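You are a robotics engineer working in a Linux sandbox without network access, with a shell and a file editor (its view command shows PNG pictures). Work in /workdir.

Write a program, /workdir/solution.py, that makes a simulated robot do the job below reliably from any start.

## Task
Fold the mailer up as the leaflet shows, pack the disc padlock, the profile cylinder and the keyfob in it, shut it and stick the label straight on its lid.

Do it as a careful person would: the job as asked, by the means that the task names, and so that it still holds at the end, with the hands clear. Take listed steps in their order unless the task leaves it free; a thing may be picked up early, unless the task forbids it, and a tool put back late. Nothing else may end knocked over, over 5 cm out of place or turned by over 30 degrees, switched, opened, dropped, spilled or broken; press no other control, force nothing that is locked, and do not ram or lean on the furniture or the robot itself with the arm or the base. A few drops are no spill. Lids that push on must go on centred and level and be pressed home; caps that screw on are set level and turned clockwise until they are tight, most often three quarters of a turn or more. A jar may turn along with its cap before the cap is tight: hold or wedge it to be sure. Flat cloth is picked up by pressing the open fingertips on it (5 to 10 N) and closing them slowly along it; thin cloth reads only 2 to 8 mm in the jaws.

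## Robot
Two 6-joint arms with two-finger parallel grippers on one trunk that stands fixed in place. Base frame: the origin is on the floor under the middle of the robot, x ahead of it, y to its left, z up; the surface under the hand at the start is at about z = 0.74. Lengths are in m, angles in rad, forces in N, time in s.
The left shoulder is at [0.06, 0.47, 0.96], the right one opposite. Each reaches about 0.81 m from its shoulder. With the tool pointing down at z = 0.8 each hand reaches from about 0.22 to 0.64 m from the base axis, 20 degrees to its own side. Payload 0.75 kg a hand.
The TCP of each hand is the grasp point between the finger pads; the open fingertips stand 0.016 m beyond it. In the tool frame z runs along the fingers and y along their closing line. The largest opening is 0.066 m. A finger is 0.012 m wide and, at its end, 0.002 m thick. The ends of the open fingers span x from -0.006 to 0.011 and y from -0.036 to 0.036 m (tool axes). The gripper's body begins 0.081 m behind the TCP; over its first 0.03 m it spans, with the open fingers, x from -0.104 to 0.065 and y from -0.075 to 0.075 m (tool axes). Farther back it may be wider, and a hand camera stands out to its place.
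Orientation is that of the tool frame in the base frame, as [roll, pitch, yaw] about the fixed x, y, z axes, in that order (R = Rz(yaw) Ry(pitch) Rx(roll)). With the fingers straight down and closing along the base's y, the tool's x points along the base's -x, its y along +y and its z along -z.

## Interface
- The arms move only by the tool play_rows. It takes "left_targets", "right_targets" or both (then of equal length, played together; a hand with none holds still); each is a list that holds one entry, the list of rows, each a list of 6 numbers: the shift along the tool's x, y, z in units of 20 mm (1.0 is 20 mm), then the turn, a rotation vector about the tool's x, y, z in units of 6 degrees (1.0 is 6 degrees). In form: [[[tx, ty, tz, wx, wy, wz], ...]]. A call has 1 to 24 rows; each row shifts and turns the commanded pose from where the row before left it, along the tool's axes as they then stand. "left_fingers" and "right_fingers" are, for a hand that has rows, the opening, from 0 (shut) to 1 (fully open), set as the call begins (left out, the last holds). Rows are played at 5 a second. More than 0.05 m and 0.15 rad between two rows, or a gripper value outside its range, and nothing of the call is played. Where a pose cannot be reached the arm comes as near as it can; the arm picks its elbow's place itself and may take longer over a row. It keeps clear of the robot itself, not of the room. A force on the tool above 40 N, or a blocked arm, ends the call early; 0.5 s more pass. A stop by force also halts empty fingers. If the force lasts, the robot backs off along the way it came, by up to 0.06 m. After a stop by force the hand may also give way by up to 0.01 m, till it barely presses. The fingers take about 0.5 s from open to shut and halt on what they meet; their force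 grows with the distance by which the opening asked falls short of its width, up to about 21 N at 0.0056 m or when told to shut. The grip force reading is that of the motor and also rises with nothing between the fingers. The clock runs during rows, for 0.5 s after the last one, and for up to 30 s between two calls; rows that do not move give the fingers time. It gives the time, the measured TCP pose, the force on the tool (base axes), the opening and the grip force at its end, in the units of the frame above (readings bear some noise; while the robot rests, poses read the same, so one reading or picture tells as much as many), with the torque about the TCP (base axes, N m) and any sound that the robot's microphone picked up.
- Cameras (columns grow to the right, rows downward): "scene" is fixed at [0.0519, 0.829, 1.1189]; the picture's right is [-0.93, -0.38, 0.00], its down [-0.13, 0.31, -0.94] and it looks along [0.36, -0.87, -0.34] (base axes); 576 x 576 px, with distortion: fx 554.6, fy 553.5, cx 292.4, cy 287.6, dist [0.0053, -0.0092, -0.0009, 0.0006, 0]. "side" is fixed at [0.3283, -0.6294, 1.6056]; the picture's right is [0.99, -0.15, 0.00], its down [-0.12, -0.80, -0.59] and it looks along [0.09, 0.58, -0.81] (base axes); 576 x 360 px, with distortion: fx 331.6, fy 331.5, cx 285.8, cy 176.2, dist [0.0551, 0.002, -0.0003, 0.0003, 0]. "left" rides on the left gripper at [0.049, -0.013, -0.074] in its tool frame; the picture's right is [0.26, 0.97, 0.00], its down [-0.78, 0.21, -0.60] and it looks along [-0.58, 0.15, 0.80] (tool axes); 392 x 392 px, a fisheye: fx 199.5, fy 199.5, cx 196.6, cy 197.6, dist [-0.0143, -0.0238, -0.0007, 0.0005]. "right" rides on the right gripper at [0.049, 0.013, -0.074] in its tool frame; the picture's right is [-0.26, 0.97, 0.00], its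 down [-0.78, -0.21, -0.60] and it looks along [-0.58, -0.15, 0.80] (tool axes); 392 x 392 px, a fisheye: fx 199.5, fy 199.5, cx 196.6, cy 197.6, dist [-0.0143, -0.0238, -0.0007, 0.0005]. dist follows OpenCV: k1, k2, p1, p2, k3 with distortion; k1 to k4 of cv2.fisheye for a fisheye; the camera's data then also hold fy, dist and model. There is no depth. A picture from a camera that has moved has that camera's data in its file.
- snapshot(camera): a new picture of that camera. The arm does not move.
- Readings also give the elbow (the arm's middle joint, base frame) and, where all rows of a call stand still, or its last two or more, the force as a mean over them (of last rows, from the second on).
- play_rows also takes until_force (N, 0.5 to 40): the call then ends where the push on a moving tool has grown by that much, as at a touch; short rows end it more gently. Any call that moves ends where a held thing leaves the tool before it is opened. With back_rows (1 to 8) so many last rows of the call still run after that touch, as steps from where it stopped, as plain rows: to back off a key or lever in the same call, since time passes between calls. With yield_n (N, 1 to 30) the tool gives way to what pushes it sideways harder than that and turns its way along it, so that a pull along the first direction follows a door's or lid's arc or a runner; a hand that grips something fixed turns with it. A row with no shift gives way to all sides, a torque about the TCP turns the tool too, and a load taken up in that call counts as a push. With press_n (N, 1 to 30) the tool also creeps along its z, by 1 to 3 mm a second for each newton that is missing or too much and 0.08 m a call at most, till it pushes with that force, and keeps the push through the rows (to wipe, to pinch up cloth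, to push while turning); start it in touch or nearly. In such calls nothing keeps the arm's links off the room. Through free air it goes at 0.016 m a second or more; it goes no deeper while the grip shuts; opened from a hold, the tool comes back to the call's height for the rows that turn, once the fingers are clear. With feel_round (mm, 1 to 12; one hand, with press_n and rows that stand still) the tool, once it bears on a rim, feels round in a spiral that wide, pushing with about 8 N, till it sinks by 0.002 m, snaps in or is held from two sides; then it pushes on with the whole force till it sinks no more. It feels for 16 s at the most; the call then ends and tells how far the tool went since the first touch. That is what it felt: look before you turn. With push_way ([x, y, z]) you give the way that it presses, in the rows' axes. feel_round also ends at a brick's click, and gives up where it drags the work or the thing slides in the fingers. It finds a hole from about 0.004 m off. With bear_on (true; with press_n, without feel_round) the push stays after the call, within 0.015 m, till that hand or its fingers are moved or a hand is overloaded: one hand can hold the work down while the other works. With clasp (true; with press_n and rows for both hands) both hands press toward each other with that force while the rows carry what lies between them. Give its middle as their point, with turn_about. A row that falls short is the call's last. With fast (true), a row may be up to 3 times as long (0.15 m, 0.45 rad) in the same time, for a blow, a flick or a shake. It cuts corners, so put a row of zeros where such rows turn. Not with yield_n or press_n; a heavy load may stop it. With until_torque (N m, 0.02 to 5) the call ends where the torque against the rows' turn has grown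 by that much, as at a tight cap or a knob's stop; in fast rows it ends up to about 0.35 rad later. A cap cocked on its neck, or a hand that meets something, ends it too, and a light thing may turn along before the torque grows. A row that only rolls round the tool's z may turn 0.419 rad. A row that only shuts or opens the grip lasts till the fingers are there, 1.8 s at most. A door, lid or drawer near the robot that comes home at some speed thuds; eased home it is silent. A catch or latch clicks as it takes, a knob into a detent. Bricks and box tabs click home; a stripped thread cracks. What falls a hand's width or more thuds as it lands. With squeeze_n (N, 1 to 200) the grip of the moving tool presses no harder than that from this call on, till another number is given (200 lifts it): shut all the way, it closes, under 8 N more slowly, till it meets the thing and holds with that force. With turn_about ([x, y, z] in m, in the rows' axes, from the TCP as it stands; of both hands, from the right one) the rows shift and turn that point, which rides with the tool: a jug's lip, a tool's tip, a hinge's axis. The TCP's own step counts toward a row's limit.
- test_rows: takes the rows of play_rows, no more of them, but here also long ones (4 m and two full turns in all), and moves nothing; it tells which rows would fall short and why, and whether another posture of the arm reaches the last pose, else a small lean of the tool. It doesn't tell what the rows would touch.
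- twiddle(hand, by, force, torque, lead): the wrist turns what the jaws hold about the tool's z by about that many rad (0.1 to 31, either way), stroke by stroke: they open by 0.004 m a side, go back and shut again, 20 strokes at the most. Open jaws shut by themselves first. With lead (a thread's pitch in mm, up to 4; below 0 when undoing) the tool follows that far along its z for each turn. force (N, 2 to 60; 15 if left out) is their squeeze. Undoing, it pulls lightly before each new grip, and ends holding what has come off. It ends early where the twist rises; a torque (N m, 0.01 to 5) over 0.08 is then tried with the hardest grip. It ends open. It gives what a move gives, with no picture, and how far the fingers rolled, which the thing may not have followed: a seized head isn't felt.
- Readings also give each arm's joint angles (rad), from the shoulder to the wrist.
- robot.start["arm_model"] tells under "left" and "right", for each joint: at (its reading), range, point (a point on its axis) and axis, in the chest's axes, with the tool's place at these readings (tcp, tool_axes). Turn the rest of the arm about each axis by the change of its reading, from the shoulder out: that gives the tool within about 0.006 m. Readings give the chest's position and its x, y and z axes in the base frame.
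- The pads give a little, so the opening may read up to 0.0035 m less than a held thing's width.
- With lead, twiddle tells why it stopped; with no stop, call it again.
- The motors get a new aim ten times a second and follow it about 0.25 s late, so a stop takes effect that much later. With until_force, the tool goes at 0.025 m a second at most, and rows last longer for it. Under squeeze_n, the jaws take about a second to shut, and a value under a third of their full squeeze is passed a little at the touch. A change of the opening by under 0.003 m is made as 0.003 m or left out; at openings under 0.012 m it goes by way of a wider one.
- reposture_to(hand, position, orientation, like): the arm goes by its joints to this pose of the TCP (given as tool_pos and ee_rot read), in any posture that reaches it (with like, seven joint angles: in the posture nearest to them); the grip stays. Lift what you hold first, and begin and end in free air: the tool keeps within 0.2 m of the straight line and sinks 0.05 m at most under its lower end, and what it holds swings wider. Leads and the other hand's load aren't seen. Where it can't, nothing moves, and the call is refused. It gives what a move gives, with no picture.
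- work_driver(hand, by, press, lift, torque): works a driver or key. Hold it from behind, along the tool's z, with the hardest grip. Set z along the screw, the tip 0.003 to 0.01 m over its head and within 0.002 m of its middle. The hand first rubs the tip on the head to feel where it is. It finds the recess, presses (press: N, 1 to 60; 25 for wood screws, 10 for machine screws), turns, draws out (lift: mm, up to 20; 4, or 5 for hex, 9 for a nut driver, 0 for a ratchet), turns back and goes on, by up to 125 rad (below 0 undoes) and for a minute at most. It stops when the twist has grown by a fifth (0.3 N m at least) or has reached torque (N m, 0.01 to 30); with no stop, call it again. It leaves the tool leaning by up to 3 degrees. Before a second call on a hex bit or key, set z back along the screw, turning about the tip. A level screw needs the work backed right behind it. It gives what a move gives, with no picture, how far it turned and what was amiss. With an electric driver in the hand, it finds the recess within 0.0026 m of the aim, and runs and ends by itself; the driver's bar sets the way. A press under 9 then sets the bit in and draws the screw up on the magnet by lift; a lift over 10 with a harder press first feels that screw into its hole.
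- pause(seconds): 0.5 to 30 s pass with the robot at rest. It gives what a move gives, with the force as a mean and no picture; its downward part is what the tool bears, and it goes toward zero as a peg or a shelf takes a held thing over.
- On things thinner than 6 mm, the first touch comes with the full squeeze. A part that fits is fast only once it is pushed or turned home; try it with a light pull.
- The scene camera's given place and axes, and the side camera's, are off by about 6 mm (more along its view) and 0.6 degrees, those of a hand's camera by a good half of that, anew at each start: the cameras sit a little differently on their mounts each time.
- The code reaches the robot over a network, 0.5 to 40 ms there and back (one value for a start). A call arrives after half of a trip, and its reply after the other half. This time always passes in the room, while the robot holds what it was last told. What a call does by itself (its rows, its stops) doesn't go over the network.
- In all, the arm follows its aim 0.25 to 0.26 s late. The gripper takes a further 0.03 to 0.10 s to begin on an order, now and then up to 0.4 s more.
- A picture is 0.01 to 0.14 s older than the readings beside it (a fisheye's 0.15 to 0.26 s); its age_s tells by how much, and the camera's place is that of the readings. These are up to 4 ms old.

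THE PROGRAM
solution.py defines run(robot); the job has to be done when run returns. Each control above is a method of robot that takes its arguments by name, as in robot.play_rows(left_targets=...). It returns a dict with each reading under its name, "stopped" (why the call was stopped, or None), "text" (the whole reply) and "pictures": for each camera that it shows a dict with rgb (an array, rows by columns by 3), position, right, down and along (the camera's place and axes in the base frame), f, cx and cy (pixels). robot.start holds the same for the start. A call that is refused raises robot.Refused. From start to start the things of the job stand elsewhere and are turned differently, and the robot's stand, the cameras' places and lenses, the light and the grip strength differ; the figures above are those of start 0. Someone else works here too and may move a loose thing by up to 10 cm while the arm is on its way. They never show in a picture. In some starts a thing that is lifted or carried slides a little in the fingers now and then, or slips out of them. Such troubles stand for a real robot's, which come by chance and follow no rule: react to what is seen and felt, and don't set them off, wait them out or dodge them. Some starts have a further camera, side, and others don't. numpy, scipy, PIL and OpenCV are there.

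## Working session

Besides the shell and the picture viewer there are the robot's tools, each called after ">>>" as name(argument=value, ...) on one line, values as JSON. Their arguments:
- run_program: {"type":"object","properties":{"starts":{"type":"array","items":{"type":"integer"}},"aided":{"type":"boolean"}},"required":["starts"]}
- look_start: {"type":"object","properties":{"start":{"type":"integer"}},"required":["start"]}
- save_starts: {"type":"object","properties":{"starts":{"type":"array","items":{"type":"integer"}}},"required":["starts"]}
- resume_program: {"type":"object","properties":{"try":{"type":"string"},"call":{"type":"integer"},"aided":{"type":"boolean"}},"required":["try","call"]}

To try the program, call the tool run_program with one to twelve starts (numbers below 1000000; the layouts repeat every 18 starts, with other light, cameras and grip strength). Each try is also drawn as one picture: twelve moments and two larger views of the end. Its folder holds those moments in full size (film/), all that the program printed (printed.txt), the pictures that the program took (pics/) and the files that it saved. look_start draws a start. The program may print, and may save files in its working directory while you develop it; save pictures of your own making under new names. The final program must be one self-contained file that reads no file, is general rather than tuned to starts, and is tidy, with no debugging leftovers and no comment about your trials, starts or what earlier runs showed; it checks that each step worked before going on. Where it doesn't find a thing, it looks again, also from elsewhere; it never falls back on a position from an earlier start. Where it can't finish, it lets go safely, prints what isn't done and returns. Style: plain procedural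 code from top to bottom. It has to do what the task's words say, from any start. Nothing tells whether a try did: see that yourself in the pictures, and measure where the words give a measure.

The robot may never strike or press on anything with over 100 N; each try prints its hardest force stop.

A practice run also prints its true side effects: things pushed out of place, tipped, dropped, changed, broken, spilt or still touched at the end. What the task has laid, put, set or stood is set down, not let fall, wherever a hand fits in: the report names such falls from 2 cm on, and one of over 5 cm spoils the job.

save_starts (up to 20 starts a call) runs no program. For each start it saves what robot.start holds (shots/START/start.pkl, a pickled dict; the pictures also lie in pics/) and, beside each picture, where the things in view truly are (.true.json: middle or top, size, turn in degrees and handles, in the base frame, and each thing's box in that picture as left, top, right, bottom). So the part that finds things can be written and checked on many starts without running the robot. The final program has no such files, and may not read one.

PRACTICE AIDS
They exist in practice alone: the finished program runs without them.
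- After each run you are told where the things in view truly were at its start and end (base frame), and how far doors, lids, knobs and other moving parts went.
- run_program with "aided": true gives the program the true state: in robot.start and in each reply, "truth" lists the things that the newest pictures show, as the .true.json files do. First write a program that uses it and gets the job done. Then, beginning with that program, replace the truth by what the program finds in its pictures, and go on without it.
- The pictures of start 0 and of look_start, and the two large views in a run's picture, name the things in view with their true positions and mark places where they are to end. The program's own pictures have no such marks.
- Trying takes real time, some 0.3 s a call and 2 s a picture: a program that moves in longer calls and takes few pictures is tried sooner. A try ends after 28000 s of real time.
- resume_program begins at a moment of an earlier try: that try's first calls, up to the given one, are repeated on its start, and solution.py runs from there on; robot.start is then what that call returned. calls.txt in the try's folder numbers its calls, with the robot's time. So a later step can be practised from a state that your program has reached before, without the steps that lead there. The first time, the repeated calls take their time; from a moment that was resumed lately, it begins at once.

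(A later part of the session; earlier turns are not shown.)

```bash
cd /workdir/src && wc -l *.py && cat mk.sh && cat a_geo.py b_model.py
```

```text
   74 a_geo.py
   78 b_model.py
  192 c_arm.py
  238 d_see.py
  145 e_act.py
  103 f_fold.py
   36 fake.py
   20 x10.py
   27 x11.py
   30 x12.py
   15 x6.py
   19 x7.py
   27 x8.py
   28 x9.py
   20 x_cal.py
  118 z_dbg.py
 1170 total
#!/bin/bash
cd /workdir/src; cat a_geo.py b_model.py c_arm.py d_see.py z_dbg.py e_act.py f_fold.py x_cal.py "$@" > ../solution.py
import numpy as np
import cv2
from scipy.spatial.transform import Rotation

HANDS = ('left', 'right')
SIDE = {'left': 1, 'right': -1}
OTHER = {'left': 'right', 'right': 'left'}
TABLE = 0.74
CARD = 0.003
MM = 0.001
UP = np.array([0.0, 0.0, 1.0])
S = {}


# ---------------------------------------------------------------- geometry

def turn(vector):
    return cv2.Rodrigues(np.asarray(vector, float))[0]


def rot(axis, degrees):
    return turn(np.radians(degrees) * np.eye(3)['xyz'.index(axis)])


def rotvec(R):
    return Rotation.from_matrix(R).as_rotvec()


def pose(p, R=np.eye(3)):
    T = np.eye(4)
    T[:3, :3], T[:3, 3] = R, p
    return T


def inv(T):
    return pose(-T[:3, :3].T @ T[:3, 3], T[:3, :3].T)


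def apply(T, points):
    return np.asarray(points) @ T[:3, :3].T + T[:3, 3]


def gap(A, B):
    """Shift and turn from pose A to pose B, in base axes."""
    return np.r_[B[:3, 3] - A[:3, 3], rotvec(B[:3, :3] @ A[:3, :3].T)]


def nudge(T, step):
    step = np.r_[step, np.zeros(6 - len(step))]
    return pose(T[:3, 3] + step[:3], turn(step[3:]) @ T[:3, :3])


def blend(A, B, t):
    return nudge(A, t * gap(A, B))


def unit(v):
    return v / (np.linalg.norm(v, axis=-1, keepdims=True) + 1e-12)


def nearest_rotation(M):
    u, _, v = np.linalg.svd(M)
    return u @ v


def inside(polygon, points):
    hit = np.zeros(points.shape[:-1], bool)
    x, y = points[..., 0], points[..., 1]
    for a, b in zip(polygon, np.roll(polygon, -1, 0)):
        if a[1] != b[1]:
            hit ^= ((a[1] > y) != (b[1] > y)) & (x < a[0] + (y - a[1]) * (b[0] - a[0]) / (b[1] - a[1]))
    return hit


# ---------------------------------------------------------------- the mailer
# Its frame lies under the middle of the base, x towards the lid, y to the left. Outlines are in mm on the flat blank.

def mirror_x(points):
    return [(-x, y) for x, y in points[::-1]]


def mirror_y(points):
    return [(x, -y) for x, y in points[::-1]]


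def make_panels():
    """name: (parent, point on the crease, axis of the crease, outline)"""
    ear = [(65, 100), (127, 100), (124.4, 133.8), (110.7, 158.4), (68.5, 158.4), (65, 155)]
    wing = [(131.5, 92), (243, 92), (222, 150.6), (183, 150.6), (165.5, 139.7), (149, 126), (137.3, 110.5)]
    tuck = [(309.6, 70), (306.3, 78.3), (300.5, 84.7), (290, 88), (248.3, 88)]
    front = [(-61.5, 100), (-128.5, 100), (-128.5, 12), (-120, 8)]
    panels = {
        'base': (None, (0, 0), (0, 0), [(-61.5, -103.2), (61.5, -103.2), (61.5, 103.2), (-61.5, 103.2)]),
        'back': ('base', (61.5, 0), (0, -1), [(61.5, -100), (128.6, -100), (128.6, 100), (61.5, 100)]),
        'front': ('base', (-61.5, 0), (0, 1), front + [(-117.5, 0)] + mirror_y(front)),
        'lid': ('back', (128.6, 0), (0, -1), [(128.6, -92), (248.3, -92), (248.3, 92), (128.6, 92)]),
        'tuck': ('lid', (248.3, 0), (0, -1), tuck + mirror_y(tuck)),
    }
    for side, s in SIDE.items():
        for name, parent, y, outline in (
                ('outer wall', 'base', 103.2, [(-62.6, 103.2), (62.6, 103.2), (62.6, 172), (-62.6, 172)]),
                ('wall top', side + ' outer wall', 170.2, [(-58.4, 170.2), (58.4, 170.2), (58.4, 177), (-58.4, 177)]),
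                ('inner wall', side + ' wall top', 177, [(-58.4, 177), (58.4, 177), (55.4, 243), (-55.4, 243)]),
                ('back ear', 'back', 100, ear), ('front ear', 'front', 100, mirror_x(ear)), ('wing', 'lid', 92, wing)):
            panels[side + ' ' + name] = (parent, (0, s * y), (s, 0), outline if s > 0 else mirror_y(outline))
    return {n: (parent, np.r_[point, 0] * MM, np.r_[axis, 0.0], np.array(outline) * MM)
            for n, (parent, point, axis, outline) in panels.items()}


PANELS = make_panels()
NAMES = list(PANELS)
SLOTS = np.array([(x, y) for x in (-32.3, 32.3) for y in (-97.5, 97.5)]) * MM

# What is estimated: per arm six joint offsets and a shift of its foot, the mailer's x, y and yaw, and its fold angles.
OFFSETS = {'left': slice(0, 6), 'right': slice(9, 15)}
FOOT = {'left': slice(6, 9), 'right': slice(15, 18)}
PLACE = slice(18, 21)
FOLD = {name: 21 + i for i, name in enumerate(NAMES)}


def box():
    x, y, yaw = S['x'][PLACE]
    return pose([x, y, TABLE], turn(yaw * UP))


def angle(name):
    return float(np.degrees(S['x'][FOLD[name]]))


def panel_frames(changed={}):
    """For each panel, the pose that takes points of the flat blank's middle plane to the base frame."""
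    frames = {}
    for name, (parent, point, axis, _) in PANELS.items():
        R = turn(np.radians(changed.get(name, angle(name))) * axis)
        frames[name] = frames[parent] @ pose(point - R @ point, R) if parent else box() @ pose(UP * CARD / 2)
    return frames


def believe(index, value, spread):
    S['x'][index] = value
    S['P'][index, :] = S['P'][:, index] = 0
    S['P'][index, index] = spread ** 2


def expect(name, degrees, spread):
    believe(FOLD[name], np.radians(degrees), np.radians(spread))


def may_have_slid(distance):
    S['P'][PLACE, PLACE] += np.diag([distance, distance, distance / 0.12]) ** 2
```

```bash
cd /workdir/src && cat c_arm.py d_see.py
```

```text
# ---------------------------------------------------------------- the arms
# The joints are soft, so each command is set ahead of the aim by what friction, weight and a wanted push take up.

USED = [0, 1, 3, 4, 5, 6]
RUB = np.array([2.4, 3.0, 3.0, 2.3, 3.8, 3.0]) / 1000
RUB_PER_LOAD = np.array([0, 1.25, 1.1, 2.5, 0, 0]) / 1000
SAG = np.array([0, 2.05, 2.0, 9.2, 4.5, 5.0]) / 1000
STIFFNESS = np.array([43, 265, 227, 78, 37, 10.4])
DOWN = np.diag([-1.0, 1.0, -1.0])
TIP = np.array([4, 0, 16]) * MM
OPENING = 0.066
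ASIDE = np.array([0.3, 0.0, 1.7])


def learn_arm(model):
    shoulder_height = UP * S['now']['chest position'][2]
    return {'at': np.array(model['at'])[USED], 'range': np.array(model['range'])[USED],
            'point': np.array(model['point'])[USED] + shoulder_height, 'axis': unit(np.array(model['axis'])[USED]),
            'tool': pose(model['tcp'] + shoulder_height, nearest_rotation(np.array(model['tool_axes']).T))}


def forward(hand, q):
    """Tool pose, its Jacobian and the joints' places."""
    arm, T, points, axes = S['arm'][hand], np.eye(4), [], []
    for point, axis, change in zip(arm['point'], arm['axis'], q - arm['at']):
        points.append(apply(T, point))
        axes.append(T[:3, :3] @ axis)
        R = turn(axis * change)
        T = T @ pose(point - R @ point, R)
    T, points, axes = T @ arm['tool'], np.array(points), np.array(axes)
    return T, np.r_[np.cross(axes, T[:3, 3] - points).T, axes.T], points


def inverse(hand, T, q):
    """Joint angles near q for the pose T, and by how much they miss it."""
    limits = S['arm'][hand]['range']
    for _ in range(40):
        A, J, _ = forward(hand, q)
        miss = gap(A, T)
        if np.abs(miss).max() < 2e-5:
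            break
        step = np.linalg.solve(J.T @ J + 1e-5 * np.eye(6), J.T @ miss)
        q = np.clip(q + step * min(1, 0.4 / np.abs(step).max()), limits[:, 0], limits[:, 1])
    return q, np.linalg.norm(miss[:3]) + 0.1 * np.linalg.norm(miss[3:])


def weight_torques(hand, q):
    T, J, points = forward(hand, q)
    torques = np.zeros(6)
    for centre, count, weight in ((points[2], 2, 7.85), (points[4], 4, 6.87), (apply(T, [-0.01, 0, -0.1]), 6, 8.83)):
        torques[:count] += weight * np.cross(J[3:, :count].T, centre - points[:count]) @ UP * -1
    return torques


def reading(hand):
    return pose(S['now'][hand + '_tool_pos'], Rotation.from_euler('xyz', S['now'][hand + '_ee_rot']).as_matrix())


def read_joints(hand):
    return inverse(hand, reading(hand), np.array(S['now'][hand + '_joint angles'])[USED])[0]


def width(hand):
    return S['now'][hand + '_gripper_width']


def true_pose(hand, q):
    return nudge(forward(hand, q + S['x'][OFFSETS[hand]])[0], S['x'][FOOT[hand]])


def true_joints(hand, T, q):
    offsets = S['x'][OFFSETS[hand]]
    q, miss = inverse(hand, nudge(T, -S['x'][FOOT[hand]]), q + offsets)
    return q - offsets, miss


def where(hand):
    return true_pose(hand, read_joints(hand))


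def aim(hand):
    return true_pose(hand, S['q'][hand])


def take_over(hand, commanded):
    """Go on from where the hand stands, with its command at this pose."""
    q = S['q'][hand] = read_joints(hand)
    torques = weight_torques(hand, q)
    lead = inverse(hand, commanded, q)[0] + SAG * torques - q
    S['commanded'][hand] = commanded
    S['way'][hand] = np.clip(lead / (RUB + RUB_PER_LOAD * abs(torques)), -1, 1)


def repose(hand, q):
    T = forward(hand, q)[0]
    trace('repose', hand, q)
    S['now'] = S['robot'].reposture_to(hand=hand, position=T[:3, 3].tolist(), like=np.insert(q, 2, 0).tolist(),
                                       orientation=Rotation.from_matrix(T[:3, :3]).as_euler('xyz').tolist())
    take_over(hand, T)


def posture(hand, T, bend=1):
    """Joint angles for a pose, with the wrist bent down (1) or up (-1)."""
    found = []
    for twist in (-2, 0, 2):
        for roll in (-2, 0, 2):
            q, miss = true_joints(hand, T, np.array([0.6, 0.5, 1.7, twist, 0.8 * bend, roll]))
            found.append((round(miss, 3), q[4] * bend < 0, tuple(q)))
    return np.array(min(found)[2])


def travel(hand, T, bend=1):
    """Go to a pose in free air by the joints; where the wrist has far to turn, it does so high up beside the mailer."""
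    q, now = posture(hand, T, bend), S['q'][hand]
    if abs(q - now)[3:].max() > 0.5:
        repose(hand, np.r_[ASIDE, now[3:]])
        repose(hand, np.r_[ASIDE, q[3:]])
    repose(hand, q)


def subdivide(paths, step, turn_step):
    """Cut the hands' paths into equally many steps."""
    count = max(len(path) for path in paths.values())
    paths = {hand: path + path[-1:] * (count - len(path)) for hand, path in paths.items()}
    fine = {hand: [] for hand in paths}
    for k in range(1, count):
        gaps = np.array([gap(path[k - 1], path[k]) for path in paths.values()])
        size = max(np.linalg.norm(gaps[:, :3], axis=1).max() / step, np.linalg.norm(gaps[:, 3:], axis=1).max() / turn_step)
        n = max(1, int(np.ceil(size)))
        for hand, path in paths.items():
            fine[hand] += [blend(path[k - 1], path[k], (i + 1) / n) for i in range(n)]
    return fine


def row(A, B):
    D = inv(A) @ B
    return np.r_[D[:3, 3] / 0.02, np.degrees(rotvec(D[:3, :3])) / 6].tolist()


def go(paths, fingers={}, step=0.03, rest=0, **options):
    """Move the hands' true poses along the paths; False where the robot stopped short."""
    paths = {hand: [aim(hand)] + (path if isinstance(path, list) else [path]) for hand, path in paths.items()}
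    commands = {}
    for hand, path in subdivide(paths, step, 0.11).items():
        commands[hand] = [S['commanded'][hand]]
        for T in path:
            q, miss = true_joints(hand, T, S['q'][hand])
            trace('reach', hand, T, q, miss)
            torques = weight_torques(hand, q)
            S['way'][hand] = np.clip(S['way'][hand] + (q - S['q'][hand]) / 0.001, -1, 1)
            S['q'][hand] = q
            commands[hand].append(forward(hand, q + S['way'][hand] * (RUB + RUB_PER_LOAD * abs(torques)) - SAG * torques)[0])
    commands = {hand: [S['commanded'][hand]] + path + path[-1:] * rest for hand, path in subdivide(commands, 0.049, 0.148).items()}
    for first in range(0, len(next(iter(commands.values()))) - 1, 24):
        arguments = dict(options)
        for hand, path in commands.items():
            part = path[first:first + 25]
            arguments[hand + '_targets'] = [[row(A, B) for A, B in zip(part, part[1:])]]
            S['commanded'][hand] = part[-1]
            if hand in fingers:
                arguments[hand + '_fingers'] = float(np.clip(fingers[hand] / OPENING, 0, 1))
        S['now'] = S['robot'].play_rows(**arguments)
        trace('played')
        if S['now']['stopped'] or 'out of reach' in S['now']['text']:
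            for hand in HANDS:
                take_over(hand, reading(hand))
            return False
    return True


def pushing(hand, T, force, point=TIP):
    """The pose to aim for so that a hand held up at T pushes with this force at a point of its own."""
    q = true_joints(hand, T, S['q'][hand])[0]
    J = forward(hand, q + S['x'][OFFSETS[hand]])[1]
    return true_pose(hand, q + J.T @ np.r_[force, np.cross(T[:3, :3] @ point, force)] / STIFFNESS)


def facing(hand, heading=0, back=0, out=0):
    """Fingers down, the camera looking to the lid (heading 0) or across the mailer (90), the wrist leant back and out."""
    s = SIDE[hand]
    return box()[:3, :3] @ rot('x', -s * out) @ rot('y', -back) @ rot('z', -s * heading) @ DOWN


def spot(hand, x, y, z):
    """A point in mm in the mailer's frame, y counted towards that hand's side."""
    return apply(box(), np.array([x, SIDE[hand] * y, z]) * MM)


def placed(R, target, point=TIP):
    return pose(target - R @ point, R)


# ---------------------------------------------------------------- the hand cameras

def block(*layers):
    """Corners of a convex part from layers (z, x from, x to, y from, y to) in mm."""
    return np.array([(x, y, z) for z, x0, x1, y0, y1 in layers for x in (x0, x1) for y in (y0, y1)]) * MM


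FINGER = [block((16, -1.5, 9.5, 0, 1), (-36, -20, 20, 5, 23)),
          block((-36, -20, 20, 5, 23), (-44, -24, 27.5, 6, 27), (-56, -28, 28.5, 7, 27), (-70, -24, 22, 7, 27))]
FINGER_EDGES = [((9.1, 0.37, 16), (15.6, 14.13, -16), -1, 16), ((6.6, 0, 16), (1.55, 0, 16), 1, 4),
                ((-2.6, 0.4, 11.5), (-21.25, 5.57, -40), 1, 16)]
PALM = [block((-66, -25, 35, -72, 72), (-95, -35, 38, -72, 72)), block((-88, -98, -62, -22, 22), (-130, -106, -66, -22, 22)),
        block((-110, -70, 0, -15, 15), (-130, -70, 0, -15, 15)), block((-68, 38, 60, -27, 27), (-92, 35, 65, -27, 27)),
        block((-95, -24, 24, -24, 24), (-230, -24, 24, -24, 24))]


def finger_parts(opening):
    return [(part + [0, opening / 2, 0]) * [1, s, 1] for part in FINGER for s in (1, -1)]


def camera_pose(picture):
    return pose(picture['position'], nearest_rotation(np.stack([picture[k] for k in ('right', 'down', 'along')], 1)))


def pixels(picture, camera, points):
    Q = apply(inv(camera), points)
    radius, k = np.hypot(Q[..., 0], Q[..., 1]) + 1e-12, picture['dist']
    t = np.minimum(np.arctan2(radius, Q[..., 2]), 1.5)
    scale = t * (1 + k[0] * t ** 2 + k[1] * t ** 4 + k[2] * t ** 6 + k[3] * t ** 8) / radius
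    return Q[..., :2] * scale[..., None] * [picture['f'], picture['fy']] + [picture['cx'], picture['cy']]


def sample(image, uv):
    flat = uv.reshape(1, -1, 2).astype(np.float32)
    parts = [cv2.remap(image, flat[:, i:i + 30000], None, cv2.INTER_LINEAR)[0] for i in range(0, flat.shape[1], 30000)]
    return np.concatenate(parts).reshape(uv.shape[:-1] + image.shape[2:])


def picture_of(hand):
    picture = dict(S['robot'].snapshot(camera=hand)['pictures'][hand])
    picture.update(hand=hand, q=read_joints(hand), opening=width(hand),
                   other=(read_joints(OTHER[hand]), width(OTHER[hand])))
    S['mount'].setdefault(hand, inv(reading(hand)) @ camera_pose(picture))
    trace('picture', picture)
    return picture


def camera_of(picture):
    return true_pose(picture['hand'], picture['q']) @ S['mount'][picture['hand']]


def clear_view(picture):
    """Mask of the pixels that neither hand hides."""
    hand, mask = picture['hand'], np.zeros(picture['rgb'].shape[:2], np.uint8)
    cv2.circle(mask, (int(picture['cx']), int(picture['cy'])), 205, 1, -1)
    mask[352:] = 0
    other = inv(true_pose(hand, picture['q'])) @ true_pose(OTHER[hand], picture['other'][0])
    parts = finger_parts(picture['opening']) + [apply(other, part) for part in finger_parts(picture['other'][1]) + PALM]
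    t = np.linspace(0, 1, 5)[:, None, None, None]
    for part in parts:
        uv = pixels(picture, S['mount'][hand], (part[:, None] * t + part[None] * (1 - t)).reshape(-1, 3))
        if (np.linalg.norm(uv - [picture['cx'], picture['cy']], axis=1) < 215).any():
            cv2.fillConvexPoly(mask, cv2.convexHull(uv.astype(np.int32)), 0)
    return cv2.erode(mask, np.ones((7, 7), np.uint8), borderValue=0)


def cardness(picture):
    """High on card, low on the table and the fingers."""
    return cv2.GaussianBlur(picture['rgb'].astype(np.float32), (0, 0), 0.6) @ np.float32([1.0, 0.3, -0.8])


def find_edges(image, mask, uv, normals, reach, either_way=False):
    """How far along its normal each point has the image's best fall, and how strong that is."""
    steps = np.arange(-reach - 1.5, reach + 1.6, 0.5)
    line = uv[:, None] + steps[:, None] * normals[:, None]
    values = sample(image, line)
    fall, steps = (values[:, :-4] - values[:, 4:]) * sample(mask, line)[:, 2:-2], steps[2:-2]
    fall = np.where(np.reshape(either_way, (-1, 1)), abs(fall), fall)
    k = (fall * np.exp(-0.5 * (steps / reach) ** 2))[:, 1:-1].argmax(1) + 1
    before, best, after = (fall[np.arange(len(k)), k + i] for i in (-1, 0, 1))
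    offsets = steps[k] + np.clip(0.25 * (after - before) / np.maximum(2 * best - before - after, 1e-3), -0.5, 0.5)
    return offsets, np.where(abs(offsets) < reach, best, 0)


def across(picture, camera, points, tangents):
    """Pixels of points on edges, the edges' normals there, and how a point's motion moves it along that normal."""
    uv = pixels(picture, camera, points)
    slopes = np.stack([pixels(picture, camera, points + step * 1e-5) - uv for step in np.eye(3)], -1) / 1e-5
    along = np.einsum('nij,nj->ni', slopes, tangents)
    normals = unit(np.c_[along[:, 1], -along[:, 0]])
    return uv, normals, np.einsum('ni,nij->nj', normals, slopes)


def robust_step(J, offsets, prior, away, noise):
    """Least squares step that shrugs off stray edges; 'away' is how far the estimate already lies from the prior's mean."""
    step = np.zeros(J.shape[1])
    for scale in (4, 2, 1, 1):
        weights = 1 / (1 + ((offsets - J @ step) / (noise * scale)) ** 2) / (2 * noise) ** 2
        normal = (J.T * weights) @ J
        covariance = np.linalg.solve(np.eye(len(step)) + prior @ normal, prior)
        step = covariance @ (J.T @ (weights * (offsets + J @ away))) - away
    return step, covariance


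def fit_mount(hand, pictures):
    """Find how the camera sits on the hand from the outline of its own fingers against the card."""
    given, shift = S['mount'][hand], np.zeros(6)
    for reach in (20, 12, 8, 5, 3, 2):
        camera, rows, offsets = nudge(given, shift), [], []
        for picture in pictures:
            image = cv2.GaussianBlur(-picture['rgb'][..., 0].astype(np.float32), (0, 0), 0.7)
            for s in (1, -1):
                for a, b, sign, count in FINGER_EDGES:
                    a, b = ((np.array(p) * MM + [0, picture['opening'] / 2, 0]) * [1, s, 1] for p in (a, b))
                    points = np.linspace(a, b, count + 1)[1:]
                    uv, normals, slopes = across(picture, camera, points, np.tile(-s * sign * (b - a), (count, 1)))
                    found, strength = find_edges(image, np.ones(image.shape, np.uint8), uv, normals, reach)
                    rows.append(-np.c_[slopes, np.cross(points - camera[:3, 3], slopes)][strength > 35])
                    offsets.append(found[strength > 35])
        prior = np.diag([0.004] * 3 + [0.004] * 3) ** 2
        shift += robust_step(np.concatenate(rows), np.concatenate(offsets), prior, shift, max(0.25, reach / 8))[0]
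    S['mount'][hand] = nudge(given, shift)


def make_rim():
    """Points along the panels' outlines and the slots: panel, place, outward normal, and whether it is a slot."""
    rim = []
    for i, name in enumerate(NAMES):
        outline = PANELS[name][3]
        for a, b in zip(outline, np.roll(outline, -1, 0)):
            count, along = max(1, int(np.linalg.norm(b - a) / 0.004)), unit(b - a)
            rim += [np.r_[i, a + (b - a) * (k + 0.5) / count, along[1], -along[0], 0] for k in range(count)]
    for slot in SLOTS:
        for s in (1, -1):
            rim += [np.r_[0, slot + [x * MM, s * 0.0024], 0, -s, 1] for x in (-9, -4.5, 0, 4.5, 9)]
            rim += [np.r_[0, slot + [s * 0.0128, 0], -s, 0, 1]] * 2
    return np.array(rim)


RIM = make_rim()


def card_along(frames, eye, points, own):
    """How far from the eye, as a share of the way to each point, the first panel other than the point's own lies."""
    nearest = np.full(len(points), np.inf)
    for i, name in enumerate(NAMES):
        back = inv(frames[name])
        start, ends = apply(back, eye), apply(back, points)
        share = start[2] / (start[2] - ends[:, 2] + 1e-12)
        hit = (share > 0) & (own != i) & inside(PANELS[name][3], start + share[:, None] * (ends - start))
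        nearest[hit] = np.minimum(nearest[hit], share[hit])
    return nearest


def visible_edges(eye):
    """The mailer's edges as seen from the eye: panel, point, direction (card on its one side), and whether card lies behind."""
    frames, own, slot = panel_frames(), RIM[:, 0].astype(int), RIM[:, 5] > 0
    T = np.array([frames[name] for name in NAMES])[own]
    points = T[:, :3, 3] + np.einsum('nij,nj->ni', T[:, :3, :2], RIM[:, 1:3])
    outward = np.einsum('nij,nj->ni', T[:, :3, :2], RIM[:, 3:5])
    near_face = T[:, :3, 2] * np.sign(((eye - points) * T[:, :3, 2]).sum(1))[:, None]
    far_edge = (((points - eye) * outward).sum(1) > 0) | slot
    tangents = np.cross(outward, near_face)
    points = points + near_face * np.where(far_edge, CARD / 2, -CARD / 2)[:, None]
    distance = np.linalg.norm(points - eye, axis=1)
    beside = points + unit(np.cross(tangents, eye - points)) * -0.004
    hidden = card_along(frames, eye, points, own) < 1 - 0.008 / distance
    behind = (card_along(frames, eye, beside, own) - 1) * distance
    keep = ~hidden & (slot | (behind > 0.012))
    return own[keep], points[keep], tangents[keep], (np.isfinite(behind) & ~slot)[keep]


def fit_mailer(picture, reaches=(10, 6, 4, 3, 2)):
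    """Correct the arm's, the mailer's and the folds' estimates by one picture; gives the share of the edges that fit."""
    hand, count = picture['hand'], len(S['x'])
    image, mask = cardness(picture), clear_view(picture)
    start, wobble = S['x'].copy(), np.zeros(6)
    prior = np.diag(np.r_[np.zeros(count), [0.0008] * 3, [0.003] * 3] ** 2)
    prior[:count, :count] = S['P']
    for reach in reaches:
        camera, frames = nudge(camera_of(picture), wobble), panel_frames()
        own, points, tangents, on_card = visible_edges(camera[:3, 3])
        uv, normals, slopes = across(picture, camera, points, tangents)
        offsets, strength = find_edges(image, mask, uv, normals, reach, on_card)
        seen = sample(mask, uv) > 0
        J = np.zeros((len(points), count + 6))
        J[:, count:] = -np.c_[slopes, np.cross(points - camera[:3, 3], slopes)]
        T, joint_motion, _ = forward(hand, picture['q'] + S['x'][OFFSETS[hand]])
        J[:, OFFSETS[hand]] = -np.c_[slopes, np.cross(points - T[:3, 3], slopes)] @ joint_motion
        J[:, FOOT[hand]] = -slopes
        J[:, PLACE] = np.c_[slopes[:, :2], np.cross(points - box()[:3, 3], slopes)[:, 2]]
        for i, name in enumerate(NAMES):
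            while name != 'base':
                parent, point, axis, _ = PANELS[name]
                arms = points[own == i] - apply(frames[name], point)
                J[own == i, FOLD[name]] = np.cross(arms, slopes[own == i]) @ frames[name][:3, :3] @ axis
                name = parent
        good = seen & (strength > np.where(on_card, 5, 14))
        step, covariance = robust_step(J[good], offsets[good], prior, np.r_[S['x'] - start, wobble], max(0.4, reach / 6))
        S['x'] += step[:count]
        wobble += step[count:]
    S['P'] = (covariance + covariance.T)[:count, :count] / 2
    fits = good & (abs(offsets - J @ step) < 1.2)
    trace('fit', picture, uv, seen, fits, on_card, mask, wobble)
    return fits[seen & ~on_card].mean() if (seen & ~on_card).any() else 0.0


def begin(robot):
    spread = np.r_[np.radians([1, 0.4, 0.4, 3, 2, 2.5]), 0.008, 0.004, 0.001]
    S.update(robot=robot, now=robot.start, q={}, commanded={}, way={}, mount={}, x=np.zeros(21 + len(NAMES)),
             P=np.diag(np.r_[spread, spread, 0.03, 0.03, 0.1, np.zeros(len(NAMES))] ** 2))
    S['arm'] = {hand: learn_arm(robot.start['arm_model'][hand]) for hand in HANDS}
    for hand in HANDS:
        take_over(hand, reading(hand))




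GRID = np.stack(np.meshgrid(np.arange(0, 0.8, 0.004), np.arange(-0.6, 0.6, 0.004), indexing='ij'), -1)


def search_blank(pictures):
    """Match the flat blank's outline to the table as seen from above; gives how much of it was seen in place."""
    votes = np.zeros(GRID.shape[:2], np.float32)
    for picture in pictures:
        uv = pixels(picture, camera_of(picture), np.dstack([GRID, np.full(votes.shape, TABLE)]))
        red, green, blue = np.moveaxis(sample(picture['rgb'].astype(np.float32), uv), -1, 0)
        votes += np.where((red > 1.15 * blue + 8) & (red > green), 1, -1) * sample(clear_view(picture), uv)
    votes, best = np.pad(np.sign(votes), 90), (-1,)
    for yaw in np.radians(np.arange(-90, 91, 3)):
        shape = np.zeros((181, 181), np.uint8)
        for _, _, _, outline in PANELS.values():
            cv2.fillPoly(shape, [np.round(outline @ turn(yaw * UP)[:2, :2].T / 0.004 + 90).astype(np.int32)[:, ::-1].copy()], 1)
        shape = 2 * np.float32(shape) - cv2.dilate(shape, np.ones((21, 21), np.uint8))
        scores = cv2.matchTemplate(votes, shape, cv2.TM_CCORR) / abs(shape).sum()
        best = max(best, (scores.max(), *GRID[np.unravel_index(scores.argmax(), scores.shape)], yaw))
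    S['x'][PLACE] = best[1:]
    return best[0]
```

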